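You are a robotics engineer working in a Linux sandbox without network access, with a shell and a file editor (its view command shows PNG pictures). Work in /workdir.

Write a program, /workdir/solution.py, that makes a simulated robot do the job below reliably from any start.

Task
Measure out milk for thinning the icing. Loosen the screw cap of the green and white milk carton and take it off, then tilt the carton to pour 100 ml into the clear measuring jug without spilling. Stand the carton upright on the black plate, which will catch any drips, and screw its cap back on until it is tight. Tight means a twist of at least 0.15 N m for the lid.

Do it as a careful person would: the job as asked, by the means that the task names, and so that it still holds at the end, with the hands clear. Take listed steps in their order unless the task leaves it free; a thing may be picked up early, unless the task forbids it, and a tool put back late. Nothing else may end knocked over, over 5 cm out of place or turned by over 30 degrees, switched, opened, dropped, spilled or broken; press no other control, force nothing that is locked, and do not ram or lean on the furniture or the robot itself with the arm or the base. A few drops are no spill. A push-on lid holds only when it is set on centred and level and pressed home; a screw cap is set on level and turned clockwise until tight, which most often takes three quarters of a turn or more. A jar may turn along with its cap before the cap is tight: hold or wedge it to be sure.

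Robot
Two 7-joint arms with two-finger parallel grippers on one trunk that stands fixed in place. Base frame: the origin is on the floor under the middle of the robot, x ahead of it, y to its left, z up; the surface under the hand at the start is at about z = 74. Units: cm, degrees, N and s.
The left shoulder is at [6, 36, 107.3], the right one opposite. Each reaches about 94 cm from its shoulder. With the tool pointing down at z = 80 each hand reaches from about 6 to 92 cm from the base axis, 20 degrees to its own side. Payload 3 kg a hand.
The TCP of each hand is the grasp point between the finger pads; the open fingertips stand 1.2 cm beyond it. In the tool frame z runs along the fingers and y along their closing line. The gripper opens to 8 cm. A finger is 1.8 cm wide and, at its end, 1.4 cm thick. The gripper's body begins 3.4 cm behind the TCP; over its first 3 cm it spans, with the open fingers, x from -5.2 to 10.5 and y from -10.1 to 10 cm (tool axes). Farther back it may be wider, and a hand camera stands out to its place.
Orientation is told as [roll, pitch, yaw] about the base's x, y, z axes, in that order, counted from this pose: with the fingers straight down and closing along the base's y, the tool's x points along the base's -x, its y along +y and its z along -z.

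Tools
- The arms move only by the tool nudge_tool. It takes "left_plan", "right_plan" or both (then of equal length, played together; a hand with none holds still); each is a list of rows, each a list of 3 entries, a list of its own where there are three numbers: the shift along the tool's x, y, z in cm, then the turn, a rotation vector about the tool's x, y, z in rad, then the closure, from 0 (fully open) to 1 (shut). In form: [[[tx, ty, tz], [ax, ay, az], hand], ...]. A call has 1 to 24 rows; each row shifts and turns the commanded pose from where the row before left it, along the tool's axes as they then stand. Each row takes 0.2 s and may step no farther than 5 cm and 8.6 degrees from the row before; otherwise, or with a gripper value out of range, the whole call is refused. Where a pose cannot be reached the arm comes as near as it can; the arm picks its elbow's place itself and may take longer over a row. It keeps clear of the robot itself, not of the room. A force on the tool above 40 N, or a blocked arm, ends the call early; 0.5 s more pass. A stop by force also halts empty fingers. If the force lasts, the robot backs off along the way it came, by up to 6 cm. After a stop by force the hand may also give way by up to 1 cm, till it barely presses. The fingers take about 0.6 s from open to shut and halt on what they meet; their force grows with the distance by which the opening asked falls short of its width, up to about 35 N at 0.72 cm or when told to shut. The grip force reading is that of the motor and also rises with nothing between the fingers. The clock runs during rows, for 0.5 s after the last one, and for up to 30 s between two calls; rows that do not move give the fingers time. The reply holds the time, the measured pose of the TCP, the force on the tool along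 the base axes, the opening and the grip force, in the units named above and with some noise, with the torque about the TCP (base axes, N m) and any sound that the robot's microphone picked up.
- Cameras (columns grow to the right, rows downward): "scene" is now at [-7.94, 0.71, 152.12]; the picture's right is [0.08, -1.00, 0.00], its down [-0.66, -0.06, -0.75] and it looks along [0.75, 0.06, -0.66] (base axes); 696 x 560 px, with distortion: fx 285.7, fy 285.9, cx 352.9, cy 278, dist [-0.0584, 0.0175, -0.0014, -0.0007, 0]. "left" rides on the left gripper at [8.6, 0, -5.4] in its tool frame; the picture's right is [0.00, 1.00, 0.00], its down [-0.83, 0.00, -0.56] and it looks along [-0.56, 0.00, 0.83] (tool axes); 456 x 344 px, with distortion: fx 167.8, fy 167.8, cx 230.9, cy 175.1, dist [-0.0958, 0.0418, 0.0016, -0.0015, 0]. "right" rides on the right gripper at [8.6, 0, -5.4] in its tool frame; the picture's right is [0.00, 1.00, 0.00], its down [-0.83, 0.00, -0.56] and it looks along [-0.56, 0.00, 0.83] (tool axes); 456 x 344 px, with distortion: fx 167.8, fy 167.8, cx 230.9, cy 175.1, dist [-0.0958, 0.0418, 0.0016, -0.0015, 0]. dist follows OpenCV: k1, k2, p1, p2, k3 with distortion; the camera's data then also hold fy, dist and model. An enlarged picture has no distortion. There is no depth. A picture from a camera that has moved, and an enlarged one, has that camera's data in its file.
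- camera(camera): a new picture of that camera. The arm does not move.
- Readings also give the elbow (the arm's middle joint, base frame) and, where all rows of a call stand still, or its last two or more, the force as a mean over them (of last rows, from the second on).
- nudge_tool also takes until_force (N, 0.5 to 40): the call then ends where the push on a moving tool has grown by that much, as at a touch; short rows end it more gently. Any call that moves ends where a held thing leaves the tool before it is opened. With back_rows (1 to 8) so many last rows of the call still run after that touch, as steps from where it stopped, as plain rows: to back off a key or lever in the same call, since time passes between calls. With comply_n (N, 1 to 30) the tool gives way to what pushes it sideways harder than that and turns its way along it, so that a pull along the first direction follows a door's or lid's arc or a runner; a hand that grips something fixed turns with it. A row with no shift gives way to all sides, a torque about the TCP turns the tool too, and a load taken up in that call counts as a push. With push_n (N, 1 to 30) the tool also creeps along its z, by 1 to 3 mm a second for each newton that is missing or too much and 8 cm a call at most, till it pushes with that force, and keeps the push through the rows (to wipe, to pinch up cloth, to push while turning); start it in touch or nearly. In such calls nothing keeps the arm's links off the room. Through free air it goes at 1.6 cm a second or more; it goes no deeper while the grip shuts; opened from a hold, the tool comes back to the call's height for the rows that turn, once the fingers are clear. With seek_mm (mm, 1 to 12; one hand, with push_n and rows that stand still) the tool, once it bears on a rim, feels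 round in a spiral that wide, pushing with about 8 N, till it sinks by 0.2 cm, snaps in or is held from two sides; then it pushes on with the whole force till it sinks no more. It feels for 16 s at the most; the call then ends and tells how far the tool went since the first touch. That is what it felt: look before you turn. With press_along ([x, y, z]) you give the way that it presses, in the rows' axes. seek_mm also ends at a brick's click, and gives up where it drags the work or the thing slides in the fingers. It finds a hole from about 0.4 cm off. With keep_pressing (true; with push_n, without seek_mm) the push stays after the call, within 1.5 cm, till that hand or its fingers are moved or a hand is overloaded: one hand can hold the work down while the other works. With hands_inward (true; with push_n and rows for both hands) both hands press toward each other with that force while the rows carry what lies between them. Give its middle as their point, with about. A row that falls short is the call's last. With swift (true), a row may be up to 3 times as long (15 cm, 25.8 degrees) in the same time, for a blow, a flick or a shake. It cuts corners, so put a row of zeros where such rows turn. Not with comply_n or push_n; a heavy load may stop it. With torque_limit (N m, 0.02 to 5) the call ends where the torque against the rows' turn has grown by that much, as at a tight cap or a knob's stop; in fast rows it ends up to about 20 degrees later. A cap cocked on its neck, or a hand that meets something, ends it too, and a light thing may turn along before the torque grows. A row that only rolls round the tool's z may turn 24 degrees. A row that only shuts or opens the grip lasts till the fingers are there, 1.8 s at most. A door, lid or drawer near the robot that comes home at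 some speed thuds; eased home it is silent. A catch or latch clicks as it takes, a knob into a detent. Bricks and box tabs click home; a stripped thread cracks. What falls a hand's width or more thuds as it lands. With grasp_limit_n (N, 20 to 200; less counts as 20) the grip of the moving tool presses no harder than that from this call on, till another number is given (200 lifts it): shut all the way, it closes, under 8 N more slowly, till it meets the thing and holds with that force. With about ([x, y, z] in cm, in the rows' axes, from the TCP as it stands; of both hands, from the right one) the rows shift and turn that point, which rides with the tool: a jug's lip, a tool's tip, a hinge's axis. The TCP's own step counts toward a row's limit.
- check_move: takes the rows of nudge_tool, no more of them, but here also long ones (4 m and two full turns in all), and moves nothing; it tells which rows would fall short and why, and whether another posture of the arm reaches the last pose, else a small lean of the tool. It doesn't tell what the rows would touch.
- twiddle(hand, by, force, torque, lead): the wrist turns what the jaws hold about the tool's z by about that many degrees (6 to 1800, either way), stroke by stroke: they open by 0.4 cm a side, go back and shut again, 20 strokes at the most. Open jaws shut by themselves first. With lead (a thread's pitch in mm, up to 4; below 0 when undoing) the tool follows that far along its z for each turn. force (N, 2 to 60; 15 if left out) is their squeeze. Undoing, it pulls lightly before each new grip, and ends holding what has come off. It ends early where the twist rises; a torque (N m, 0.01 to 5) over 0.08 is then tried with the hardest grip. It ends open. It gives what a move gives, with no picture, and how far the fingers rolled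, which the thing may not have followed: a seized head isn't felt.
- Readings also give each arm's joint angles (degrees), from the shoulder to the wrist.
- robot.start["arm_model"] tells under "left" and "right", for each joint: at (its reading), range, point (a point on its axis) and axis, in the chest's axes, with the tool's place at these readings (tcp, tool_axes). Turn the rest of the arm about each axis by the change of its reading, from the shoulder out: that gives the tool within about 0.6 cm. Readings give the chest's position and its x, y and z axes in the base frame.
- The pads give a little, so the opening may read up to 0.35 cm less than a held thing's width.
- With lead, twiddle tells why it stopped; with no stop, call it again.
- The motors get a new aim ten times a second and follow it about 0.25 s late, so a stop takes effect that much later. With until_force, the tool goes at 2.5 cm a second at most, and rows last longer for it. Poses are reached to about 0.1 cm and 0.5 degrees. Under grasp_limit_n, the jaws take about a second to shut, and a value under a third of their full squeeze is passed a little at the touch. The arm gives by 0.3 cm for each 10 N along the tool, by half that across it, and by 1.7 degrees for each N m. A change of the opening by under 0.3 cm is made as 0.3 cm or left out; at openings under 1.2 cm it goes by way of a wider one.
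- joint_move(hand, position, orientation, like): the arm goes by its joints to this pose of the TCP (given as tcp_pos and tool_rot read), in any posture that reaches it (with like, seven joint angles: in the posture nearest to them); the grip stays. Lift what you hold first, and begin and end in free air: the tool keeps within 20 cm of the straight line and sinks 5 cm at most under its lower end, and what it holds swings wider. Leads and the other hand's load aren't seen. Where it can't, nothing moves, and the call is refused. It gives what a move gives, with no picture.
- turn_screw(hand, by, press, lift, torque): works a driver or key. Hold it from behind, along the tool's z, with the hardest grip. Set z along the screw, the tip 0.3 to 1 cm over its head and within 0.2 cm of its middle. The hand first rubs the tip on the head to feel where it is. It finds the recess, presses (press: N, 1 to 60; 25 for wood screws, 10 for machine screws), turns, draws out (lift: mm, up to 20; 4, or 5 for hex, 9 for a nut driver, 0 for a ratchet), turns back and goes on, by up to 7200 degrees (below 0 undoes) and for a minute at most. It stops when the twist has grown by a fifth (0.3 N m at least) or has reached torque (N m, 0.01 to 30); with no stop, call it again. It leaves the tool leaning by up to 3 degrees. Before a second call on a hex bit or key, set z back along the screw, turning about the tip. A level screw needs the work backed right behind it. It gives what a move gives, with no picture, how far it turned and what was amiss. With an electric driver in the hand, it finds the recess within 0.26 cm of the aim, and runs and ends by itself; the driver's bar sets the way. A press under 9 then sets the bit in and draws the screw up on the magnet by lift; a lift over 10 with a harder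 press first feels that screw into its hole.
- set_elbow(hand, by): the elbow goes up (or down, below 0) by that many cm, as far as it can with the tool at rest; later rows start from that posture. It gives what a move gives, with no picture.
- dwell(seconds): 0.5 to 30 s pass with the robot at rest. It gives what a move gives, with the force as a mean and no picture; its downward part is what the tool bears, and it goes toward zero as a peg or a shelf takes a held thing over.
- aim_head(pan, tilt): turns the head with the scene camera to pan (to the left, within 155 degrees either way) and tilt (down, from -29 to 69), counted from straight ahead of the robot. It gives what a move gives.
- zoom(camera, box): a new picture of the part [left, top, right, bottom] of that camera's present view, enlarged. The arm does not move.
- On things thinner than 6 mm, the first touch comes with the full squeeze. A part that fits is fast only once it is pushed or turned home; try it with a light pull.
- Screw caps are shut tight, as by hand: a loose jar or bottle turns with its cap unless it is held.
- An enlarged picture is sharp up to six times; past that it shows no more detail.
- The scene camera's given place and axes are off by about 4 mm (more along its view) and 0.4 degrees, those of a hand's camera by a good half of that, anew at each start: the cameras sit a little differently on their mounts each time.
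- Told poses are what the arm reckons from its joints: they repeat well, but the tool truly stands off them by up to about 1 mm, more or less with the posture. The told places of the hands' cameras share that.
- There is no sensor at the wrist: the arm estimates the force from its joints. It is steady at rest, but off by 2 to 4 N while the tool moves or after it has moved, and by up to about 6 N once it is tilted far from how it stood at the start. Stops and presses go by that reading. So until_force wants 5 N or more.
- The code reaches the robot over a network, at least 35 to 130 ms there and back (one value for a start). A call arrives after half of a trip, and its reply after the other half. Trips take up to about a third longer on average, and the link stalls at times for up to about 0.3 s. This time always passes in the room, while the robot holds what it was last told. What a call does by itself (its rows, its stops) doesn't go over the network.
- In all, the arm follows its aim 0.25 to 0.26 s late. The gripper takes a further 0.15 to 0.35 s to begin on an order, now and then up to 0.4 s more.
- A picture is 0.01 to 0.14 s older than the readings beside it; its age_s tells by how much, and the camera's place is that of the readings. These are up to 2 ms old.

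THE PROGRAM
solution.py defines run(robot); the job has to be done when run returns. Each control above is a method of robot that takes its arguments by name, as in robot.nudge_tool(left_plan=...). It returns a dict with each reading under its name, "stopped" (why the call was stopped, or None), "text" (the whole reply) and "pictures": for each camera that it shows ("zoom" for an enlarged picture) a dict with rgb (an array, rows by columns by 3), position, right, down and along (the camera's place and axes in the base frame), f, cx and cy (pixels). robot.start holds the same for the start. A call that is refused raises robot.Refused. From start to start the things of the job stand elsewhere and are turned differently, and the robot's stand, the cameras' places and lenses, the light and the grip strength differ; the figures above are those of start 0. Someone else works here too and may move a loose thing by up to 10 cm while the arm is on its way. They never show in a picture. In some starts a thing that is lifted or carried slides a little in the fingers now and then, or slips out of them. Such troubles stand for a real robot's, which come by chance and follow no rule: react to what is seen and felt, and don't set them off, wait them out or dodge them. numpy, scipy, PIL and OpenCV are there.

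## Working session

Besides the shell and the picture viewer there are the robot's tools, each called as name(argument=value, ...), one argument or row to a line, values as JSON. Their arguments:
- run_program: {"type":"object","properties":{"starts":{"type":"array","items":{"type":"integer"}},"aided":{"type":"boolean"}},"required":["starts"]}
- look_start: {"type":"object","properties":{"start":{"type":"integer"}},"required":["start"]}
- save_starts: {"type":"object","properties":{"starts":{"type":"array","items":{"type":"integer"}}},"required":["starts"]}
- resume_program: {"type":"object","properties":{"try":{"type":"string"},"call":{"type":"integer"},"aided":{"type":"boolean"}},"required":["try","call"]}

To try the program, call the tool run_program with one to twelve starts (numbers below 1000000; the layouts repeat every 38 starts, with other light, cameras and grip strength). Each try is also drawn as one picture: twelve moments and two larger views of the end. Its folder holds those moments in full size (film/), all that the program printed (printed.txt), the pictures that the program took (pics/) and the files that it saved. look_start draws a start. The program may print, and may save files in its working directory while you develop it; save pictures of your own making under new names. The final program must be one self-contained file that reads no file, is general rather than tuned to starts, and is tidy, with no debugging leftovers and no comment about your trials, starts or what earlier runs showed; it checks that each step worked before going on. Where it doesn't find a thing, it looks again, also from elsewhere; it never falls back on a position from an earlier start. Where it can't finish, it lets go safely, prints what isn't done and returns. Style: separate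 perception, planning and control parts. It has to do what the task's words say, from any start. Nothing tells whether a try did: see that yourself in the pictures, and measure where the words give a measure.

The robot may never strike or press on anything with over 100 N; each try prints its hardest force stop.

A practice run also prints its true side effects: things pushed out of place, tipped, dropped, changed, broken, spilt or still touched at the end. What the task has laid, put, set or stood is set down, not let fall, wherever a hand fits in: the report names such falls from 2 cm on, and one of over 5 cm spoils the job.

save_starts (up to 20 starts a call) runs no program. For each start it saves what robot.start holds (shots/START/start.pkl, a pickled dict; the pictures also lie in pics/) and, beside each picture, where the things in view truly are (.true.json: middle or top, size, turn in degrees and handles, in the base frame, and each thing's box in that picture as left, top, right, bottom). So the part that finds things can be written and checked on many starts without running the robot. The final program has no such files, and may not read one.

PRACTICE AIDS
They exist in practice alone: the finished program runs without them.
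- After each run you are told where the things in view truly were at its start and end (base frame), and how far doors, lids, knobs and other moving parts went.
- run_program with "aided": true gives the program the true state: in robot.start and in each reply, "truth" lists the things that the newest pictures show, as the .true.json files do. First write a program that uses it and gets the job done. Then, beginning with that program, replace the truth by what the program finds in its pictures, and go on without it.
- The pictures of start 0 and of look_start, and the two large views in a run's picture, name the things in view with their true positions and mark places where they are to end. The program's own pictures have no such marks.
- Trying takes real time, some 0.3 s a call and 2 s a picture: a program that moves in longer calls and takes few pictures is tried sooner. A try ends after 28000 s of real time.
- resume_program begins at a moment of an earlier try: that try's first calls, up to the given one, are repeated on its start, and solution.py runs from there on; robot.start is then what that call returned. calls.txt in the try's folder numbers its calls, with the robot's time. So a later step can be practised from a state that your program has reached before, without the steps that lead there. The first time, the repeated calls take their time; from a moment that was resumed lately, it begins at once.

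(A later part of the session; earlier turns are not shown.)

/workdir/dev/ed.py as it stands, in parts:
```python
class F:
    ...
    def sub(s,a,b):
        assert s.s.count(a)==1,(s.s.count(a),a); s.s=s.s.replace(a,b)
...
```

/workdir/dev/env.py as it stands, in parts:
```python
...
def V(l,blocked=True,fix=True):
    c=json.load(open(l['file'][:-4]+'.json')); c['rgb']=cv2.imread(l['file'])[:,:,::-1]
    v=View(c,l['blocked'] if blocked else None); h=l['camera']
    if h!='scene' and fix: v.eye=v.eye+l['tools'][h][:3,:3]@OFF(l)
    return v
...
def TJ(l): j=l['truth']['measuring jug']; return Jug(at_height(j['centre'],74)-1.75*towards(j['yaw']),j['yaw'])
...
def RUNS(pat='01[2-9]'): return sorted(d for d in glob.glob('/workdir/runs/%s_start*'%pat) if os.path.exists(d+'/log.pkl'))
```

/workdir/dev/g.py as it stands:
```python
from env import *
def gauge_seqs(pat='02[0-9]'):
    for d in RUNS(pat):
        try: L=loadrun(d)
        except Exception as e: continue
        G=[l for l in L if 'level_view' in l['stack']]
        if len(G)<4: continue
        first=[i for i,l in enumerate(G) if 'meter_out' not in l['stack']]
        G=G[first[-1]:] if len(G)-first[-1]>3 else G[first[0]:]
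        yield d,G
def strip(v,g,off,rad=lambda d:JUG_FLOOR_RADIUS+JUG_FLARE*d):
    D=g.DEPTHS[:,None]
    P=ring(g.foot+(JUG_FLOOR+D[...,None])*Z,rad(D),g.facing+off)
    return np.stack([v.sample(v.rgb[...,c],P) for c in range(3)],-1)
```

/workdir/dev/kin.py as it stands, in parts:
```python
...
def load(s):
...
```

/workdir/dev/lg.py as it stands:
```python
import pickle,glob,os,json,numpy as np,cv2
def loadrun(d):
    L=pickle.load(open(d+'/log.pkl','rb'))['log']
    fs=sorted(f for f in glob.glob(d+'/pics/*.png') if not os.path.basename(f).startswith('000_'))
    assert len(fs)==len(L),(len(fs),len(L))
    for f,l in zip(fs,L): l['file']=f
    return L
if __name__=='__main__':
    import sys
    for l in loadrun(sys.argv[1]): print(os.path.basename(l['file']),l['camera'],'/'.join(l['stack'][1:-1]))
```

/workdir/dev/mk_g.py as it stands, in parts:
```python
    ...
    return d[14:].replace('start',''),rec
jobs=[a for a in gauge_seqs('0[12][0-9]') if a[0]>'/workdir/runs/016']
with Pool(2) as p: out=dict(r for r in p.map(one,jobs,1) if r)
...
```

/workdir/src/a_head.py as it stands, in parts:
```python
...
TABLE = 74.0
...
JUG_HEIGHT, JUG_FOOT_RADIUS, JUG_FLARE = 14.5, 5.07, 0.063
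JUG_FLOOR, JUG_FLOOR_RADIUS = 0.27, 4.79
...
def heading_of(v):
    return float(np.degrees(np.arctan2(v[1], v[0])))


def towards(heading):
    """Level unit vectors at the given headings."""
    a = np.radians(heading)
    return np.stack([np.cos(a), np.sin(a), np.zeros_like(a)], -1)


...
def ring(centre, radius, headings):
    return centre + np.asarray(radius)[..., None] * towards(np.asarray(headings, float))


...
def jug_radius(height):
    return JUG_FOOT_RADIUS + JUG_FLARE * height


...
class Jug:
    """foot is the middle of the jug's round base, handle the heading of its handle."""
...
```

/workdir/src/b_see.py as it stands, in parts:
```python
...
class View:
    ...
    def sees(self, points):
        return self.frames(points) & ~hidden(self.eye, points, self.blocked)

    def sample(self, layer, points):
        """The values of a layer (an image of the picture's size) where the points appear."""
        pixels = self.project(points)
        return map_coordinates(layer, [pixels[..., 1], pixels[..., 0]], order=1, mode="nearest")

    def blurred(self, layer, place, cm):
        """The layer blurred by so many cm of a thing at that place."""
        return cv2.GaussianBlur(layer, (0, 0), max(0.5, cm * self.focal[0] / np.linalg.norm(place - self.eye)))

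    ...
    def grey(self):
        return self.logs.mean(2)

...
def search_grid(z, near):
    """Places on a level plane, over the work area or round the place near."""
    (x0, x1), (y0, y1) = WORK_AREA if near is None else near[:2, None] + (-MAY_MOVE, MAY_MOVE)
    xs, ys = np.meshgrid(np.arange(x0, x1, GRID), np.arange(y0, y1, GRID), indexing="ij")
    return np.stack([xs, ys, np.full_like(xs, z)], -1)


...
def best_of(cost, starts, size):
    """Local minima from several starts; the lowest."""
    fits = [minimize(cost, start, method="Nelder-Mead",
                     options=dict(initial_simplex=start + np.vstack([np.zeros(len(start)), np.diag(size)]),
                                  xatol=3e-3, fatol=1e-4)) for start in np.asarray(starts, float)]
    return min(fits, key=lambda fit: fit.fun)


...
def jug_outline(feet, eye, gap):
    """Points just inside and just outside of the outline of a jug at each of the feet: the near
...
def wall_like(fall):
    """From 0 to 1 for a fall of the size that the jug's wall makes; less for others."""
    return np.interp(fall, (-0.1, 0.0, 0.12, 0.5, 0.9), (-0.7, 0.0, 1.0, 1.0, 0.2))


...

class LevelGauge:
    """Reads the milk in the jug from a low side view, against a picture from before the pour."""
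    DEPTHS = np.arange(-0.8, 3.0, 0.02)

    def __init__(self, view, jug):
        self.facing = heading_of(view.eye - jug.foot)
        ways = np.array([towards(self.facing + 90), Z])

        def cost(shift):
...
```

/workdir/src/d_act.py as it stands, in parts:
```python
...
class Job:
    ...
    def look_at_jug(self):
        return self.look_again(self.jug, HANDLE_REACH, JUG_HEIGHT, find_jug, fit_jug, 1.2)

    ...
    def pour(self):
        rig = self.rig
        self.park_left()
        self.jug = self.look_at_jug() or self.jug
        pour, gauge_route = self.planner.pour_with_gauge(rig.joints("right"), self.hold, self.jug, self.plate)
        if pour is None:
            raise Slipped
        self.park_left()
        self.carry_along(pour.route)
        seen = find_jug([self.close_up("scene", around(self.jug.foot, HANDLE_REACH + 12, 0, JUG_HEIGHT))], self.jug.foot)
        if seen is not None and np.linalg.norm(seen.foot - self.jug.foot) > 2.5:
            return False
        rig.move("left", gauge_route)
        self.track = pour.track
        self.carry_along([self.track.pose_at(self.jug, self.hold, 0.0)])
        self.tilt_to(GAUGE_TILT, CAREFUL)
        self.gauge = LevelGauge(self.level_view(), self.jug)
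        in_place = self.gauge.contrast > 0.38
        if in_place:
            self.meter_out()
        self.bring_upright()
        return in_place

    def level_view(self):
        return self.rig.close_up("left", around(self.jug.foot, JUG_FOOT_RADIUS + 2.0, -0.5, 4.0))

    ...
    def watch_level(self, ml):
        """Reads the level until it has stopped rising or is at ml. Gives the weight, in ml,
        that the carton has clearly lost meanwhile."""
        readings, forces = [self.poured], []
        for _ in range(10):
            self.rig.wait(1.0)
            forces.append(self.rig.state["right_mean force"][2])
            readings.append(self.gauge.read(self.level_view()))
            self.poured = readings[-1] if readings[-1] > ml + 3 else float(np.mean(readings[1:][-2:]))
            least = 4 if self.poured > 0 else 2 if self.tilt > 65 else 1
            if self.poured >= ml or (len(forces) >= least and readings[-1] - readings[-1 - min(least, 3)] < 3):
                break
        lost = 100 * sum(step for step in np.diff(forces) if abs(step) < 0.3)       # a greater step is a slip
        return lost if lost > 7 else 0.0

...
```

```bash
cd /workdir/dev; cat > q25.py <<'E'
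from env import *
from scipy.ndimage import median_filter
S=pickle.load(open('../tmp/g.pkl','rb')); D=LevelGauge.DEPTHS
def layers(r,gain):
    lg=np.log(np.minimum(r['rgb'].astype(float)*gain,254.3)+6); return lg[...,0]-lg[...,1],lg.mean(-1)
def ml(depth): return float(np.pi*depth*(JUG_FLOOR_RADIUS+JUG_FLARE*depth/2)**2)
def old(now,emp):
    warmer,brighter=now[0][0]-emp[0][0],now[1][0]-emp[1][0]
    milk=np.where(brighter-np.median(brighter)>0.4,0.025,np.clip(warmer,-.07,.07)).mean(1)
    broad,fine=(-gaussian_filter1d(milk,w,order=1)*2.5*w for w in (11,4))
    level=D[broad.argmax()]
    if broad.max()<0.008: return 0.
    return ml(max(0,D[np.where(np.abs(D-level)<.15,fine,-1).argmax()]-.02))
def new(now,emp,W=0.03,dbg=False):
    warmer,brighter=now[0][0]-emp[0][0],now[1][0]-emp[1][0]
    far=np.where(brighter-np.median(brighter)>0.4,0.025,np.clip(warmer,-.07,.07)).mean(1)
    g=now[1][1]; i=np.searchsorted(D,0.2)
    side=np.clip((g-g[i])/0.25,0,1)[np.maximum(np.arange(len(D)),i)]
    near=1-np.maximum.accumulate(side,0).mean(1)
    darker=(emp[1][1]-g).mean(1)
    base=darker[(D>-0.25)&(D<0.2)].mean()-darker[(D>1.0)&(D<2.0)].mean()
    gate=np.clip((base-0.1)/0.1,0,1)
    milk=far+W*gate*near
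    broad,fine=(-gaussian_filter1d(milk,w,order=1)*2.5*w for w in (11,4))
    level=D[broad.argmax()]
    if dbg: return base,broad.max()
    if broad.max()<0.008: return 0.
    return ml(max(0,D[np.where(np.abs(D-level)<.15,fine,-1).argmax()]-.02))
def evaluate(f,top,show=True):
    out=[];fin=[];rough=[]
    for k,R in S.items():
        if k=='025_126': continue
        gain=1 if not top else top/np.percentile(R[0]['rgb'][0].astype(float).max(-1),80)
        e=layers(R[0],gain); r=np.array([f(layers(x,gain),e) for x in R]); o=np.array([x['old'] for x in R])
        ref=median_filter(o,3,mode='nearest'); bad=np.flatnonzero((np.abs(r-ref)>16)&(np.abs(r-o)>12))
        if len(bad): out.append((k,[(int(ref[i]),int(r[i])) for i in bad[:4]],len(bad)))
        fin.append(r[-1]-o[-1]); m=(ref[1:-1]>30); rough+=list(np.diff(r,2)[m])
    fin=np.array(fin); print(f.__name__,top,'outliers',sum(o[2] for o in out),'final mean %.1f sd %.1f max %.1f'%(np.median(fin),fin.std(),np.abs(fin).max()),'rough %.1f'%np.median(np.abs(rough)))
    if show:
        for o in out[:8]: print('    ',o)
if __name__=='__main__':
    for top in (0,260,290,330):
        evaluate(old,top,False); evaluate(new,top)
    R=S['025_126']; e=layers(R[0],1); print([round(new(layers(x,1),e)) for x in R])
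    B=np.array([(x['old'],*new(layers(x,1),layers(R[0],1),dbg=True)) for k,R in S.items() if k!='025_126' for x in R])
    for lo,hi in((-1,0),(0,15),(15,30),(30,200)): m=(B[:,0]>lo)&(B[:,0]<=hi); print(lo,hi,m.sum(),np.percentile(B[m,1],[0,1,10,50,90,99,100]))
E
time python3 q25.py
```

```text
old 0 outliers 0 final mean 0.0 sd 0.2 max 1.5 rough 4.4
new 0 outliers 23 final mean 0.0 sd 1.1 max 4.4 rough 4.4
     ('016_11', [(0, 20)], 1)
     ('016_21', [(0, 20)], 1)
     ('016_22', [(34, 18)], 1)
     ('018_80', [(68, 50), (75, 53)], 2)
     ('018_81', [(15, 43)], 1)
     ('018_83', [(1, 21), (1, 18)], 2)
     ('022_100', [(0, 17), (0, 17)], 2)
     ('022_94', [(0, 20), (0, 23)], 2)
old 260 outliers 752 final mean 0.0 sd 25.0 max 99.8 rough 4.4
new 260 outliers 623 final mean 0.0 sd 1.7 max 6.0 rough 4.4
     ('016_11', [(0, 20)], 1)
     ('016_12', [(0, 17), (0, 83), (0, 18), (0, 81)], 7)
     ('016_14', [(0, 141), (0, 141), (0, 141), (0, 141)], 9)
     ('016_21', [(0, 17), (0, 17), (0, 18), (0, 17)], 15)
     ('016_22', [(0, 39), (0, 39), (0, 39), (0, 39)], 8)
     ('016_6', [(0, 160)], 1)
     ('018_76', [(0, 125), (0, 123), (0, 122), (0, 125)], 19)
     ('018_78', [(0, 143), (0, 141), (0, 143), (0, 141)], 4)
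old 290 outliers 966 final mean -96.9 sd 43.8 max 102.8 rough 4.4
new 290 outliers 422 final mean -4.5 sd 48.0 max 102.8 rough 7.3
     ('016_12', [(17, 0), (78, 0), (84, 0), (89, 0)], 4)
     ('016_14', [(0, 43), (0, 43), (0, 40), (4, 40)], 5)
     ('016_16', [(0, 104), (0, 104), (0, 105), (0, 105)], 7)
     ('016_21', [(0, 105), (92, 0), (95, 0)], 3)
     ('016_22', [(34, 0), (34, 0), (53, 0), (55, 0)], 10)
     ('016_6', [(27, 0), (27, 0), (27, 0), (27, 0)], 24)
     ('018_77', [(20, 0), (49, 0), (65, 0), (73, 0)], 10)
     ('018_79', [(0, 23), (70, 0), (75, 0), (78, 0)], 10)
old 330 outliers 1378 final mean -98.3 sd 29.2 max 102.8 rough 0.0
new 330 outliers 473 final mean -4.5 sd 42.8 max 101.3 rough 7.3
     ('016_11', [(52, 0), (62, 0), (64, 0)], 3)
     ('016_12', [(2, 33), (34, 18), (59, 43), (78, 0)], 5)
     ('016_13', [(1, 18), (84, 0), (101, 0)], 3)
     ('016_14', [(73, 52)], 1)
     ('016_16', [(42, 0), (55, 36)], 2)
     ('016_17', [(17, 0), (23, 0), (37, 0), (40, 0)], 8)
     ('016_21', [(0, 18), (39, 17), (84, 0), (87, 0)], 8)
     ('016_22', [(34, 14), (34, 0), (53, 0), (90, 0)], 7)
[0, 0, 0, 0, 0, 0, 0, 0, 0, 0, 0, 0, 0, 0, 0, 0, 0, 0, 0, 0, 0, 0, 0, 32, 35, 42, 48, 58, 63, 0, 100]
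-1 0 1329 [-0.02 -0.02  0.    0.03  0.06  0.21  0.59]
0 15 266 [-0.04 -0.03 -0.01  0.1   0.61  0.67  0.68]
15 30 161 [0.02 0.03 0.53 0.62 0.68 0.7  0.71]
30 200 1426 [0.04 0.08 0.5  0.6  0.67 0.71 0.73]
real	0m25.128s
user	0m25.090s
sys	0m0.232s
```

```bash
cd /workdir/dev; cat > q26.py <<'E'
from q25 import *
def near(now,emp,dbg=False,w=4,thr=0.14,c=slice(5,55)):
    g=now[1][1][:,c]; m=(D>=0.16)&(D<2.3)
    st=gaussian_filter1d(g[m],w,axis=0,order=1,mode='nearest')*2.5*w
    s=np.median(st.max(0)); d=np.median(D[m][st.argmax(0)])
    if dbg: return s,d
    return ml(d) if s>thr else 0.
def near2(now,emp,dbg=False,w=9,thr=0.12,c=slice(5,55)):
    g=now[1][1][:,c]; m=(D>=0.16)&(D<2.3)
    p=np.median(g[m]-g[m][:1],1)
    broad,fine=(gaussian_filter1d(p,k,order=1,mode='nearest')*2.5*k for k in (w,4))
    lv=D[m][broad.argmax()]; d=D[m][np.where(np.abs(D[m]-lv)<.15,fine,-1).argmax()]
    if dbg: return broad.max(),d
    return ml(d) if broad.max()>thr else 0.
if __name__=='__main__':
  for f in (near,near2):
    for top in (0,260,330): evaluate(f,top)
    R=S['025_126']; e=layers(R[0],1); print([round(f(layers(x,1),e)) for x in R])
    B=np.array([(x['old'],*f(layers(x,1),None,dbg=True)) for k,R in S.items() if k!='025_126' for x in R])
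    for lo,hi in((-1,0),(0,15),(15,30),(30,50),(50,200)): m=(B[:,0]>lo)&(B[:,0]<=hi); print(lo,hi,m.sum(),np.percentile(B[m,1],[0,1,10,50,90,99,100]))
E
time python3 q26.py
```

```text
near 0 outliers 208 final mean 1.5 sd 2.2 max 6.0 rough 4.4
     ('016_11', [(0, 53), (0, 50)], 2)
     ('016_12', [(0, 124), (0, 122), (2, 81), (2, 22)], 5)
     ('016_13', [(1, 42), (2, 57)], 2)
     ('016_16', [(1, 94), (1, 37), (7, 47)], 3)
     ('016_17', [(4, 89), (5, 23), (17, 0)], 3)
     ('016_21', [(0, 59), (15, 56)], 2)
     ('016_22', [(0, 67), (0, 120), (0, 66), (0, 120)], 15)
     ('016_6', [(5, 31)], 1)
near 260 outliers 209 final mean 0.0 sd 2.2 max 6.0 rough 4.5
     ('016_11', [(0, 53), (0, 41)], 2)
     ('016_12', [(0, 123), (0, 122), (0, 122), (0, 123)], 9)
     ('016_13', [(1, 42), (2, 57)], 2)
     ('016_16', [(1, 91), (1, 37), (7, 31)], 3)
     ('016_17', [(4, 89), (5, 23), (17, 0)], 3)
     ('016_21', [(0, 59), (15, 34)], 2)
     ('016_22', [(0, 67), (0, 120), (0, 66), (0, 67)], 12)
     ('016_6', [(5, 26), (58, 0)], 2)
near 330 outliers 903 final mean -1.5 sd 44.2 max 102.8 rough 3.7
     ('016_11', [(0, 50), (21, 0), (30, 0), (40, 0)], 22)
     ('016_12', [(2, 61), (17, 37), (39, 0), (43, 0)], 8)
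     ('016_13', [(1, 34), (2, 52)], 2)
     ('016_14', [(73, 0)], 1)
     ('016_16', [(1, 20), (28, 0), (42, 0), (55, 0)], 16)
     ('016_17', [(4, 66), (17, 0), (23, 0), (37, 0)], 16)
     ('016_21', [(39, 0), (89, 0), (92, 0), (95, 0)], 4)
     ('016_22', [(0, 24), (34, 0), (34, 0), (43, 0)], 14)
[0, 0, 0, 0, 0, 0, 0, 0, 0, 0, 0, 0, 0, 0, 0, 0, 0, 0, 0, 0, 0, 0, 22, 36, 32, 42, 48, 64, 58, 91, 101]
-1 0 1329 [0.07 0.07 0.08 0.1  0.13 0.23 0.36]
0 15 266 [0.09 0.1  0.11 0.13 0.3  0.39 0.46]
15 30 161 [0.11 0.11 0.15 0.21 0.28 0.32 0.34]
30 50 328 [0.11 0.14 0.17 0.21 0.26 0.3  0.34]
50 200 1098 [0.12 0.14 0.17 0.22 0.28 0.35 0.38]
near2 0 outliers 189 final mean 1.5 sd 2.1 max 6.0 rough 4.5
     ('016_11', [(0, 53)], 1)
     ('016_12', [(2, 39)], 1)
     ('016_13', [(1, 20), (1, 18), (2, 62)], 3)
     ('016_14', [(73, 56)], 1)
     ('016_16', [(2, 20), (7, 40), (7, 42), (8, 47)], 5)
     ('016_17', [(5, 23)], 1)
     ('016_21', [(0, 28), (15, 33)], 2)
     ('016_22', [(0, 125), (0, 122), (0, 122), (0, 125)], 7)
near2 260 outliers 160 final mean 0.0 sd 2.2 max 6.0 rough 4.5
     ('016_11', [(0, 53)], 1)
     ('016_12', [(2, 39)], 1)
     ('016_13', [(1, 20), (1, 18), (2, 62)], 3)
     ('016_14', [(73, 56)], 1)
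     ('016_16', [(2, 20), (7, 39)], 2)
     ('016_17', [(5, 23)], 1)
     ('016_21', [(0, 28)], 1)
     ('016_22', [(0, 125), (0, 122), (0, 122), (0, 125)], 7)
near2 330 outliers 707 final mean -1.5 sd 40.6 max 102.8 rough 5.9
     ('016_11', [(21, 0), (40, 0), (46, 0), (46, 0)], 20)
     ('016_12', [(17, 0), (59, 0), (78, 0), (84, 0)], 5)
     ('016_13', [(1, 20), (1, 18)], 2)
     ('016_14', [(73, 55)], 1)
     ('016_16', [(42, 0), (55, 37), (56, 0), (56, 0)], 9)
     ('016_17', [(5, 23), (17, 0), (23, 0), (37, 0)], 16)
     ('016_21', [(89, 0), (92, 0), (95, 0)], 3)
     ('016_22', [(0, 18), (34, 0), (34, 0), (36, 52)], 11)
[0, 0, 0, 0, 0, 0, 0, 0, 0, 0, 0, 0, 0, 0, 0, 0, 0, 0, 0, 0, 0, 0, 17, 35, 29, 42, 47, 63, 60, 88, 101]
-1 0 1329 [0.05 0.06 0.07 0.09 0.12 0.16 0.35]
0 15 266 [0.07 0.08 0.11 0.14 0.27 0.37 0.42]
15 30 161 [0.1  0.11 0.14 0.22 0.3  0.38 0.39]
30 50 328 [0.11 0.15 0.19 0.24 0.3  0.36 0.39]
50 200 1098 [0.13 0.16 0.2  0.26 0.32 0.38 0.42]
real	0m18.838s
user	0m18.774s
sys	0m0.244s
```

```bash
cd /workdir/dev; cat > q27.py <<'E'
from q25 import *
import q25
def step(p,w): return gaussian_filter1d(p,w,order=1,mode='nearest')*2.5*w
def near3(now,emp,dbg=False,c=slice(5,55),thr=0.1,k=1.0):
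    m=(D>=0.16)&(D<2.3); g=now[1][1][m][:,c]; e=emp[1][1][m][:,c]
    p=np.median(g-g[:1],1); q=np.median(g-e-(g-e)[:1],1)
    rough=np.maximum.accumulate(np.abs(p)); rough=np.r_[np.zeros(14),rough[:-14]]
    broad=np.minimum(step(p,9),step(q,9)+0.04)-k*rough; fine=step(p,4)
    lv=D[m][broad.argmax()]; d=D[m][np.where(np.abs(D[m]-lv)<.15,fine,-1).argmax()]
    if dbg: return broad.max(),d
    return ml(d) if broad.max()>thr else 0.
def ev2(f,top):
    hi=lo=n=0; fin=[]; his=[];los=[]
    for k,R in S.items():
        if k=='025_126': continue
        gain=1 if not top else top/np.percentile(R[0]['rgb'][0].astype(float).max(-1),80)
        e=layers(R[0],gain); r=np.array([f(layers(x,gain),e) for x in R]); o=np.array([x['old'] for x in R]); ref=median_filter(o,3,mode='nearest')
        h=(r>80)&(ref<65); l=(ref>45)&(r<ref-20); hi+=h.sum(); lo+=l.sum(); fin.append(r[-1]-o[-1])
        if h.any(): his.append(k)
        if l.any(): los.append(k)
    fin=np.array(fin); print(f.__name__,top,'false high',hi,len(his),'false low',lo,len(los),'final med %.1f, >6: %d'%(np.median(fin),(np.abs(fin)>6.5).sum()),his[:4],los[:4])
if __name__=='__main__':
  for top in (235,245,250,255): ev2(old,top)
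  for thr,k in((0.1,1),(0.07,1),(0.07,0.5),(0.05,1)):
    f=lambda n,e: near3(n,e,thr=thr,k=k); print(thr,k)
    for top in (0,260,290,320): ev2(f,top)
    R=S['025_126']; e=layers(R[0],1); print([round(f(layers(x,1),e)) for x in R])
E
time python3 q27.py
```

```text
old 235 false high 19 6 false low 23 7 final med 0.0, >6: 0 ['016_21', '022_79', '022_96', '023_104'] ['016_6', '018_81', '023_108', '023_111']
old 245 false high 80 21 false low 54 11 final med 0.0, >6: 4 ['016_12', '016_16', '016_21', '016_6'] ['016_13', '016_6', '018_81', '023_108']
old 250 false high 118 20 false low 72 13 final med 0.0, >6: 4 ['016_16', '016_21', '018_83', '018_84'] ['016_13', '016_6', '018_81', '023_106']
old 255 false high 172 22 false low 90 13 final med 0.0, >6: 4 ['016_12', '016_21', '018_76', '018_78'] ['016_13', '016_6', '018_81', '023_106']
0.1 1
<lambda> 0 false high 1 1 false low 7 7 final med 1.5, >6: 0 ['023_108'] ['018_79', '018_80', '018_91', '022_80']
<lambda> 260 false high 1 1 false low 13 12 final med 0.0, >6: 0 ['023_108'] ['016_6', '018_77', '018_79', '018_80']
<lambda> 290 false high 0 0 false low 124 32 final med 0.0, >6: 0 [] ['016_11', '016_12', '016_17', '016_22']
<lambda> 320 false high 0 0 false low 486 53 final med 0.0, >6: 15 [] ['016_11', '016_12', '016_14', '016_16']
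[0, 0, 0, 0, 0, 0, 0, 0, 0, 0, 0, 0, 0, 0, 0, 0, 0, 0, 0, 0, 0, 0, 22, 35, 29, 42, 47, 63, 60, 88, 101]
0.07 1
<lambda> 0 false high 1 1 false low 6 6 final med 1.5, >6: 0 ['023_108'] ['018_79', '018_80', '018_91', '022_80']
<lambda> 260 false high 1 1 false low 7 7 final med 0.0, >6: 0 ['023_108'] ['016_6', '018_79', '018_80', '018_91']
<lambda> 290 false high 0 0 false low 51 16 final med 0.0, >6: 0 [] ['016_11', '016_6', '018_77', '018_79']
<lambda> 320 false high 0 0 false low 325 50 final med 0.0, >6: 7 [] ['016_11', '016_12', '016_16', '016_17']
[0, 0, 14, 0, 14, 0, 0, 14, 0, 0, 0, 0, 0, 0, 0, 0, 14, 0, 0, 14, 0, 0, 22, 35, 29, 42, 47, 63, 60, 88, 101]
0.07 0.5
<lambda> 0 false high 1 1 false low 6 6 final med 1.5, >6: 0 ['023_108'] ['018_79', '018_80', '018_91', '022_80']
<lambda> 260 false high 1 1 false low 6 6 final med 0.0, >6: 0 ['023_108'] ['018_79', '018_80', '018_91', '022_80']
<lambda> 290 false high 1 1 false low 35 13 final med 0.0, >6: 0 ['022_91'] ['016_11', '016_6', '018_77', '018_79']
<lambda> 320 false high 1 1 false low 228 39 final med 0.0, >6: 5 ['018_80'] ['016_11', '016_12', '016_17', '016_22']
[0, 0, 14, 0, 14, 0, 0, 14, 0, 0, 0, 0, 0, 0, 0, 0, 14, 0, 0, 14, 0, 0, 22, 35, 29, 42, 47, 63, 60, 88, 101]
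0.05 1
<lambda> 0 false high 1 1 false low 6 6 final med 1.5, >6: 0 ['023_108'] ['018_79', '018_80', '018_91', '022_80']
<lambda> 260 false high 1 1 false low 6 6 final med 0.0, >6: 0 ['023_108'] ['018_79', '018_80', '018_91', '022_80']
<lambda> 290 false high 0 0 false low 30 12 final med 0.0, >6: 0 [] ['016_11', '016_6', '018_77', '018_79']
<lambda> 320 false high 0 0 false low 213 40 final med 0.0, >6: 4 [] ['016_11', '016_12', '016_17', '016_22']
[0, 14, 14, 14, 14, 14, 14, 14, 14, 14, 14, 14, 14, 14, 14, 14, 14, 14, 14, 14, 14, 19, 22, 35, 29, 42, 47, 63, 60, 88, 101]
real	0m55.861s
user	0m55.686s
sys	0m0.231s
```

```bash
cd /workdir/dev; python3 - <<'E'
from ed import F
with F('/workdir/src/b_see.py') as f:
    s=f.s if hasattr(f,'s') else None
E
cat ed.py; grep -h "\. find_jug" ../runs/02[2-5]_*/printed.txt | sed 's/.*find_jug \(None\|Jug\).*\[\(.*\)\]$/\1 \2/' | awk '$2<0.7' | sort -k2 -n -r | awk '{printf "%s %s %s | ", $1,$2,$3}'
```

```text
class F:
    def __init__(s,p): s.p=p; s.s=open(p).read()
    def sub(s,a,b):
        assert s.s.count(a)==1,(s.s.count(a),a); s.s=s.s.replace(a,b)
    def span(s,a,b,new):
        assert s.s.count(a)==1,(s.s.count(a),a); i=s.s.index(a); j=s.s.index(b,i); s.s=s.s[:i]+new+s.s[j:]
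    def __enter__(s): return s
    def __exit__(s,t,*a):
        if t is None: open(s.p,'w').write(s.s)
Jug 0.69 0.55 | Jug 0.67 0.6 | Jug 0.67 0.45 | Jug 0.67 0.45 | Jug 0.66 0.5 | None 0.62 0.45 | Jug 0.62 0.56 | None 0.59 0.56 | None 0.59 0.32 | None 0.58 0.42 | None 0.58 0.42 | None 0.57 0.52 | None 0.57 0.51 | None 0.56 0.45 | None 0.55 0.48 | None 0.55 0.43 | None 0.55 0.29 | None 0.53 0.52 | None 0.53 0.34 | None 0.53 0.29 | None 0.52 0.28 | None 0.52 0.22 | None 0.51 0.23 | None 0.5 0.34 | None 0.49 0.47 | None 0.49 0.44 | None 0.49 0.44 | None 0.48 0.26 | None 0.47 0.28 | None 0.47 0.24 | None 0.46 0.2 | None 0.45 0.45 | None 0.45 0.36 | None 0.45 0.3 | None 0.44 0.26 | None 0.42 0.37 | None 0.42 0.35 | None 0.42 0.34 | None 0.41 0.4 | None 0.41 0.39 | None 0.41 0.39 | None 0.41 0.32 | None 0.4 0.37 | None 0.39 0.38 | None 0.38 0.38 | None 0.38 0.34 | None 0.38 0.34 | None 0.38 0.31 | None 0.38 0.28 | None 0.38 0.26 | None 0.37 0.36 | None 0.36 0.35 | None 0.35 0.32 | None 0.35 0.3 | None 0.35 0.25 | None 0.32 0.25 | None 0.32 0.24 | None 0.32 0.23 | None 0.31 0.29 | None 0.31 0.25 | None 0.31 0.24 | None 0.29 0.21 | None 0.28 0.25 | None 0.28 0.25 | None 0.28 0.2 | None 0.27 0.23 | None 0.27 0.19 | None 0.27 0.15 | None 0.23 0.11 | None 0.22 0.17 | None 0.21 0.19 | None 0.21 0.17 | None 0.21 0.15 | None 0.21 0.03 | None 0.2 0.19 | None 0.2 0.09 | None 0.19 0.14 | None 0.19 0.12 | None 0.18 0.16 | None 0.16 0.15 | None 0.16 0.14 | None 0.16 0.12 | None 0.14 0.08 | None 0.14 0.06 | None 0.13 0.08 | None 0.13 0.06 | None 0.12 0.12 | None 0.12 0.11 | None 0.12 0.09 | None 0.12 0.08 | None 0.12 0.07 | None 0.11 0.11 | None 0.11 0.09 | None 0.11 0.06 | None 0.1 0.06 | None 0.1 0.04 | None 0.08 0.07 | None 0.07 0.06 | None 0.06 0.02 | None 0.05 0.04 | None 0.05 0.03 |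 None 0.05 0. | None 0.04 0.03 | None 0.04 0. | None 0. 0. | None 0. 0. | None 0. 0. | None 0. 0. | None 0. 0. | None 0. 0. | None 0. 0. | 
```

```bash
cd /workdir/dev; python3 - <<'E'
from ed import F
with F('/workdir/src/b_see.py') as f:
    i=f.s.index('class LevelGauge:')
    f.s=f.s[:i]+'''def steps_in(profile, width):
    """The height of the step at each place of a profile, seen over about width samples to either side."""
    return gaussian_filter1d(profile, width, order=1, mode="nearest") * 2.5 * width


class LevelGauge:
    """Reads the milk in the jug from a low side view, against a picture from before the pour."""
    DEPTHS = np.arange(-0.8, 3.0, 0.02)

    def __init__(self, view, jug):
        self.empty, self.facing = view, heading_of(view.eye - jug.foot)
        ways = np.array([towards(self.facing + 90), Z])

        def cost(shift):
            return -self.base_contrast(view, jug.foot + shift @ ways)

        shifts = np.array(list(itertools.product(np.arange(-1.5, 1.51, 0.1), np.arange(-0.7, 1.11, 0.06))))
        fit = best_of(cost, sorted(shifts, key=cost)[:3], (0.1, 0.05))
        self.foot, self.contrast = jug.foot + fit.x @ ways, -fit.fun      # the foot as this camera has it

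    def base_contrast(self, view, foot):
        """How well the dark line round the jug's floor and its two sides show for a jug at foot."""
        def shade(height, radius, headings):
            return view.sample(view.grey, ring(foot + np.asarray(height)[..., None] * Z, radius, self.facing + headings))

        near, sides, heights = np.linspace(-75, 75, 50), np.array([-83, 83]), np.linspace(0.6, 3.4, 12)[:, None]
        floor = shade(0.2, JUG_FLOOR_RADIUS + 0.06, near) - shade(0.34, JUG_FLOOR_RADIUS - 0.04, near)
        walls = shade(heights, jug_radius(heights) + 0.08, sides) - shade(heights, jug_radius(heights) - 0.37, sides)
        return float(floor.mean() + 0.7 * walls.mean())

    def wall(self, depths, aside):
        """Points on the inside of the wall, a row for each depth, round the heading aside from the camera's."""
        return ring(self.foot + (JUG_FLOOR + depths[:, None, None]) * Z, JUG_FLOOR_RADIUS + JUG_FLARE * depths[:, None],
                    self.facing + aside + np.linspace(-50, 50, 120))

    def far_steps(self, view):
        """Milk hides the far wall's green tint up to its level. Gives the depths and the broad and fine steps."""
        wall = self.wall(self.DEPTHS, 180)
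        warmer = view.sample(view.warmth, wall) - self.empty.sample(self.empty.warmth, wall)
        brighter = view.sample(view.grey, wall) - self.empty.sample(self.empty.grey, wall)
        milk = np.where(brighter - np.median(brighter) > 0.4, 0.025, np.clip(warmer, -0.07, 0.07)).mean(1)
        return self.DEPTHS, -steps_in(milk, 11) - 0.008, -steps_in(milk, 4)

    def near_steps(self, view):
        """Behind the near wall the milk's side is evenly dark, and its top brighter."""
        depths = self.DEPTHS[(self.DEPTHS > 0.15) & (self.DEPTHS < 2.3)]
        now, then = (each.sample(each.grey, self.wall(depths, 0)) for each in (view, self.empty))
        rise, change = (np.median(grey - grey[0], axis=1) for grey in (now, now - then))
        uneven = np.r_[np.zeros(14), np.maximum.accumulate(np.abs(rise))[:-14]]
        return depths, np.minimum(steps_in(rise, 9), steps_in(change, 9) + 0.02) - uneven - 0.05, steps_in(rise, 4)

    def read(self, view):
        """The milk's volume in ml. Tints don't show in glare, so the near wall serves then."""
        wall = self.wall(self.DEPTHS, 180)
        glare = max((each.sample(each.rgb.max(2), wall) > 248).mean() for each in (view, self.empty))
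        depths, broad, fine = self.near_steps(view) if glare > 0.01 else self.far_steps(view)
        if broad.max() < 0:
            return 0.0
        depth = max(0.0, depths[np.where(np.abs(depths - depths[broad.argmax()]) < 0.15, fine, -1).argmax()] - 0.02)
        return float(np.pi * depth * (JUG_FLOOR_RADIUS + JUG_FLARE * depth / 2) ** 2)
'''
with F('/workdir/src/d_act.py') as f:
    f.sub("readings.append(self.gauge.read(self.level_view()))","readings.append(max(self.gauge.read(self.level_view()), self.poured - 8))      # waves may hide the level")
E
cat > q28.py <<'E'
from g import *
from multiprocessing import Pool
from scipy.ndimage import median_filter
cv2.setNumThreads(1)
S=pickle.load(open('../tmp/g.pkl','rb'))
def VG(l,gain):
    v=V(l); v.rgb=np.minimum(v.rgb*gain,254.5); return v
def one(a):
    d,G=a; k=d[14:].replace('start',''); res={}
    if k not in S: return None
    R=S[k]; o=np.array([x['old'] for x in R]); ref=median_filter(o,3,mode='nearest')
    for top in TOPS:
        gain=1 if not top else top/np.percentile(R[0]['rgb'][0].astype(float).max(-1),80)
        g=LevelGauge(VG(G[0],gain),Jug(*G[0]['jug'])); r=np.array([g.read(VG(l,gain)) for l in G])
        res[top]=(g.contrast,g.foot[2],((r>80)&(ref<65)).sum(),((ref>45)&(r<ref-20)).sum(),r[-1]-o[-1],(r[ref==0]>0).sum())
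        if k=='025_126' and not top: print(np.round(r))
    return k,res
TOPS=(0,225,240,260,290)
jobs=[a for a in gauge_seqs('0[12][0-9]') if a[0]>'/workdir/runs/022']
with Pool(2) as p: out=dict(r for r in p.map(one,jobs,1) if r)
out.pop('025_126')
for top in TOPS:
    A=np.array([r[top] for r in out.values()]); z0=np.array([r[0][1] for r in out.values()])
    print(top,'contrast',np.percentile(A[:,0],[0,10,50]),'dz',np.abs(A[:,1]-z0).max().round(2),'hi',A[:,2].sum(),'lo',A[:,3].sum(),A[:,3].max(),'fin',np.percentile(A[:,4],[0,10,50,90,100]),'nonzero',A[:,5].sum())
E
time python3 q28.py
```

```text
[  0.   0.  13.   0.  13.   0.   0.  13.   0.   0.   0.   0.   0.   0.   0.   0.   0.   0.   0.  13.   0.   0.  19.  33.  28.  41.  45.  61.  58.  86. 100.]
0 contrast [0.42 0.5  0.6 ] dz 0.0 hi 0.0 lo 0.0 0.0 fin [0.   0.   0.   0.   1.49] nonzero 7.0
225 contrast [0.41 0.49 0.58] dz 0.0 hi 0.0 lo 2.0 1.0 fin [-4.47 -1.49  0.    0.    1.49] nonzero 13.0
240 contrast [0.38 0.47 0.56] dz 0.0 hi 0.0 lo 3.0 1.0 fin [-4.47 -2.98  0.    1.49  4.48] nonzero 22.0
260 contrast [0.34 0.43 0.51] dz 0.0 hi 0.0 lo 3.0 1.0 fin [-4.47 -2.98  0.    1.49  4.48] nonzero 47.0
290 contrast [0.27 0.34 0.43] dz 0.0 hi 0.0 lo 13.0 5.0 fin [-4.48 -2.99  0.    1.49  2.99] nonzero 50.0
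real	5m45.897s
user	10m56.279s
sys	0m15.507s
```

```bash
cd /workdir/dev; cat > q29.py <<'E'
from q27 import *
def near4(now,emp,a,b):
    m=(D>=0.16)&(D<2.3); c=slice(5,55); g=now[1][1][m][:,c]; e=emp[1][1][m][:,c]
    p=np.median(g-g[:1],1); q=np.median(g-e-(g-e)[:1],1)
    rough=np.maximum.accumulate(np.abs(p)); rough=np.r_[np.zeros(14),rough[:-14]]
    broad=np.minimum(step(p,9)-a,step(q,9)-b)-rough; fine=step(p,4)
    lv=D[m][broad.argmax()]; d=D[m][np.where(np.abs(D[m]-lv)<.15,fine,-1).argmax()]
    return ml(d-.02) if broad.max()>0 else 0.
for a,b in((.05,.03),(.05,.05),(.03,.05),(.05,.07)):
    f=lambda n,e: near4(n,e,a,b); print(a,b)
    for top in (0,290): ev2(f,top)
    R=S['025_126']; e=layers(R[0],1); print([round(f(layers(x,1),e)) for x in R])
E
python3 q29.py; cat > q30.py <<'E'
from g import *
from multiprocessing import Pool
cv2.setNumThreads(1)
S=pickle.load(open('../tmp/g.pkl','rb'))
def one(a):
    d,G=a; k=d[14:].replace('start','')
    if k not in S: return None
    rng=np.random.default_rng(1); res=[]
    for top in (0,290):
        gain=1 if not top else top/np.percentile(S[k][0]['rgb'][0].astype(float).max(-1),80)
        v=V(G[0]); v.rgb=np.minimum(v.rgb*gain,254.5); j=Jug(*G[0]['jug']); g=LevelGauge(v,j)
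        glare=(v.sample(v.rgb.max(2),g.wall(g.DEPTHS,180))>248).mean()
        f=[LevelGauge(v,Jug(j.foot+r*towards(g.facing+h),0)).contrast for r,h in((3,90),(4,-90),(7,0),(7,180),(6,45),(6,-135))]
        res.append([glare,g.contrast]+f)
    return res
jobs=[a for a in gauge_seqs('0[12][0-9]') if a[0]>'/workdir/runs/022'][::2]
with Pool(2) as p: A=np.array([r for r in p.map(one,jobs,1) if r])
for i in (0,1): print(np.percentile(A[:,i],[0,10,50,90,100],axis=0))
E
time python3 q30.py
```

```text
0.05 0.03
<lambda> 0 false high 0 0 false low 7 6 final med 0.0, >6: 0 [] ['018_79', '018_80', '018_91', '022_80']
<lambda> 290 false high 0 0 false low 34 13 final med -1.5, >6: 0 [] ['016_11', '016_6', '018_77', '018_79']
[0, 0, 13, 0, 13, 0, 0, 13, 0, 0, 0, 0, 0, 0, 0, 0, 13, 0, 0, 13, 0, 0, 20, 33, 28, 41, 45, 61, 58, 86, 100]
0.05 0.05
<lambda> 0 false high 0 0 false low 7 6 final med 0.0, >6: 0 [] ['018_79', '018_80', '018_91', '022_80']
<lambda> 290 false high 0 0 false low 37 14 final med -1.5, >6: 0 [] ['016_11', '016_6', '018_77', '018_79']
[0, 0, 0, 0, 0, 0, 0, 0, 0, 0, 0, 0, 0, 0, 0, 0, 0, 0, 0, 0, 0, 0, 20, 33, 28, 41, 45, 61, 58, 86, 100]
0.03 0.05
<lambda> 0 false high 0 0 false low 7 6 final med 0.0, >6: 0 [] ['018_79', '018_80', '018_91', '022_80']
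<lambda> 290 false high 0 0 false low 36 14 final med -1.5, >6: 0 [] ['016_11', '016_6', '018_77', '018_79']
[0, 0, 0, 0, 0, 0, 0, 0, 0, 0, 0, 0, 0, 0, 0, 0, 0, 0, 0, 0, 0, 0, 20, 33, 28, 41, 45, 61, 58, 86, 100]
0.05 0.07
<lambda> 0 false high 0 0 false low 9 8 final med 0.0, >6: 0 [] ['018_79', '018_80', '018_81', '018_91']
<lambda> 290 false high 0 0 false low 71 22 final med -1.5, >6: 0 [] ['016_11', '016_17', '016_6', '018_77']
[0, 0, 0, 0, 0, 0, 0, 0, 0, 0, 0, 0, 0, 0, 0, 0, 0, 0, 0, 0, 0, 0, 20, 33, 28, 41, 45, 61, 58, 86, 100]
[[0.   0.43 0.01 0.02 0.13 0.1  0.01 0.01]
 [0.   0.48 0.02 0.02 0.14 0.13 0.01 0.02]
 [0.   0.57 0.03 0.04 0.19 0.21 0.02 0.06]
 [0.   0.7  0.06 0.23 0.31 0.23 0.06 0.32]
 [0.62 0.71 0.52 0.27 0.35 0.29 0.29 0.37]]
[[0.65 0.28 0.01 0.01 0.07 0.1  0.01 0.01]
 [0.76 0.31 0.02 0.02 0.08 0.1  0.01 0.01]
 [0.89 0.41 0.03 0.04 0.1  0.13 0.02 0.06]
 [0.98 0.51 0.05 0.21 0.22 0.17 0.04 0.27]
 [0.99 0.53 0.4  0.28 0.28 0.23 0.18 0.31]]
real	0m28.238s
user	0m51.829s
sys	0m0.520s
```

```bash
cd /workdir/dev; python3 - <<'E'
from ed import F
with F('/workdir/src/b_see.py') as f:
    f.sub("np.minimum(steps_in(rise, 9), steps_in(change, 9) + 0.02) - uneven - 0.05","np.minimum(steps_in(rise, 9), steps_in(change, 9)) - uneven - 0.05")
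with F('/workdir/src/d_act.py') as f:
    f.sub("""        self.jug = self.look_at_jug() or self.jug
        pour, gauge_route""","""        seen = self.look_at_jug()
        rechecked = self.gauge is not None and seen is self.jug       # its base showed faintly, but it is there
        self.jug = seen or self.jug
        pour, gauge_route""")
    f.sub("in_place = self.gauge.contrast > 0.38","in_place = self.gauge.contrast > (0.22 if rechecked else 0.38)")
E
cat > q31.py <<'E'
from env import *
from multiprocessing import Pool
cv2.setNumThreads(1)
def one(d):
    try: L=loadrun(d)
    except Exception: return []
    out=[]
    for i,l in enumerate(L):
        if l['kind']!='zoom' or l['jug'] is None or 'measuring jug' not in l['truth']: continue
        st=[s for s in l['stack'] if s not in('g','close_up','call')]
        if st[-1] not in('look_again','pour') or 'look_at_plate' in st: continue
        for top in (0,290):
            v=V(l)
            if top: v.rgb=np.minimum(v.rgb*top/np.percentile(v.rgb.max(2),70),254.5)
            near=l['jug'][0]; feet=search_grid(TABLE,near)[::2,::2]
            inner,outer=jug_outline(feet,v.eye,0.7); clear=v.blurred(v.clear,feet.mean((0,1)),0.3)
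            seen=v.sees((inner+outer)/2)&(v.sample(v.black,outer)<0.5)
            c=(wall_like(v.sample(clear,outer)-v.sample(clear,inner))*seen).mean(-1)/np.maximum(seen.mean(-1),.7)
            b=np.unravel_index(c.argmax(),c.shape)
            out.append((top,l['camera']=='left',c[b],c[np.linalg.norm(feet-feet[b],axis=-1)>6].max(),np.linalg.norm(feet[b]-TJ(l).foot),d[14:],l['t']))
    return out
with Pool(2) as p: R=sum(p.map(one,RUNS('0[12][0-9]')[-110:],1),[])
pickle.dump(R,open('../tmp/fj.pkl','wb'))
for top in (0,290):
  for left in (0,1):
    A=np.array([r[2:5] for r in R if r[0]==top and r[1]==left]); ok=A[:,2]<2.5
    print(top,left,len(A),'right place',ok.sum())
    for name,acc in(('old',A[:,0]>.62),('.45/.2',(A[:,0]>.62)|((A[:,0]>.45)&(A[:,0]-A[:,1]>.2))),('.4/.18',(A[:,0]>.62)|((A[:,0]>.4)&(A[:,0]-A[:,1]>.18))),('lin',2*A[:,0]-A[:,1]>.68)):
        print('   ',name,'true',(acc&ok).sum(),'false',(acc&~ok).sum(),A[acc&~ok][:5].round(2).tolist())
E
time python3 q31.py
```

```text
0 0 228 right place 39
    old true 13 false 4 [[0.67, 0.62, 7.84], [0.67, 0.38, 7.84], [0.67, 0.6, 8.73], [0.66, 0.37, 7.99]]
    .45/.2 true 15 false 6 [[0.67, 0.62, 7.84], [0.67, 0.38, 7.84], [0.55, 0.29, 5.58], [0.67, 0.6, 8.73], [0.66, 0.37, 7.99]]
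    .4/.18 true 18 false 8 [[0.67, 0.62, 7.84], [0.67, 0.38, 7.84], [0.55, 0.29, 5.58], [0.53, 0.34, 14.68], [0.45, 0.21, 8.81]]
    lin true 18 false 12 [[0.67, 0.62, 7.84], [0.67, 0.38, 7.84], [0.6, 0.5, 13.32], [0.55, 0.29, 5.58], [0.53, 0.34, 14.68]]
0 1 200 right place 197
    old true 188 false 0 []
    .45/.2 true 194 false 1 [[0.54, 0.27, 10.44]]
    .4/.18 true 194 false 1 [[0.54, 0.27, 10.44]]
    lin true 193 false 2 [[0.53, 0.36, 10.44], [0.54, 0.27, 10.44]]
290 0 228 right place 25
    old true 9 false 1 [[0.7, 0.36, 3.32]]
    .45/.2 true 10 false 2 [[0.54, 0.28, 4.87], [0.7, 0.36, 3.32]]
    .4/.18 true 11 false 5 [[0.54, 0.28, 4.87], [0.53, 0.34, 14.68], [0.44, 0.24, 8.81], [0.7, 0.36, 3.32], [0.47, 0.27, 5.83]]
    lin true 11 false 7 [[0.61, 0.51, 7.84], [0.53, 0.35, 7.84], [0.6, 0.5, 14.79], [0.54, 0.28, 4.87], [0.53, 0.34, 14.68]]
290 1 200 right place 191
    old true 135 false 0 []
    .45/.2 true 175 false 3 [[0.54, 0.32, 10.44], [0.59, 0.23, 10.44], [0.47, 0.26, 14.14]]
    .4/.18 true 179 false 3 [[0.54, 0.32, 10.44], [0.59, 0.23, 10.44], [0.47, 0.26, 14.14]]
    lin true 181 false 2 [[0.54, 0.32, 10.44], [0.59, 0.23, 10.44]]
real	1m10.488s
user	2m17.051s
sys	0m2.294s
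```

```bash
cd /workdir/dev; python3 - <<'E'
from env import *
R=pickle.load(open('../tmp/fj.pkl','rb'))
for r in R:
    if r[4]>2.5 and (r[2]>.62 or r[1] and r[2]>.45):
        l=[l for l in loadrun('/workdir/runs/'+r[5]) if l['t']==r[6] and l['kind']=='zoom'][0]
        print(r[0],r[1],np.round(r[2:5],2),r[5],r[6],[s for s in l['stack'] if s not in('g','close_up','call')][-2:],l['jug'][0],TJ(l).foot)
E
```

```text
0 True [ 0.53  0.36 10.44] 013_start29 100.2 ['look_at_jug', 'look_again'] [ 62.45 -45.98  74.  ] [ 62.45 -45.98  74.  ]
290 True [ 0.54  0.32 10.44] 013_start29 100.2 ['look_at_jug', 'look_again'] [ 62.45 -45.98  74.  ] [ 62.45 -45.98  74.  ]
0 True [ 0.54  0.27 10.44] 013_start29 100.2 ['look_at_jug', 'look_again'] [ 62.45 -45.98  74.  ] [ 62.45 -45.98  74.  ]
290 True [ 0.59  0.23 10.44] 013_start29 100.2 ['look_at_jug', 'look_again'] [ 62.45 -45.98  74.  ] [ 62.45 -45.98  74.  ]
290 True [ 0.47  0.26 14.14] 013_start9 101.6 ['look_at_jug', 'look_again'] [ 55.77 -44.44  74.  ] [ 55.77 -44.44  74.  ]
0 False [0.67 0.62 7.84] 016_start17 106.5 ['look_at_jug', 'look_again'] [ 67.16 -27.45  74.  ] [ 67.36 -27.73  74.  ]
0 False [0.67 0.38 7.84] 016_start17 111.6 ['look_at_jug', 'look_again'] [ 67.16 -27.45  74.  ] [ 67.36 -27.73  74.  ]
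290 False [0.7  0.36 3.32] 025_start128 110.8 ['look_at_jug', 'look_again'] [ 60.64 -35.24  74.  ] [ 60.92 -34.77  74.  ]
0 False [0.67 0.6  8.73] 025_start131 109.5 ['look_at_jug', 'look_again'] [ 68.04 -27.02  74.  ] [ 67.36 -27.63  74.  ]
0 False [0.66 0.37 7.99] 025_start131 114.6 ['look_at_jug', 'look_again'] [ 68.04 -27.02  74.  ] [ 67.36 -27.63  74.  ]
```

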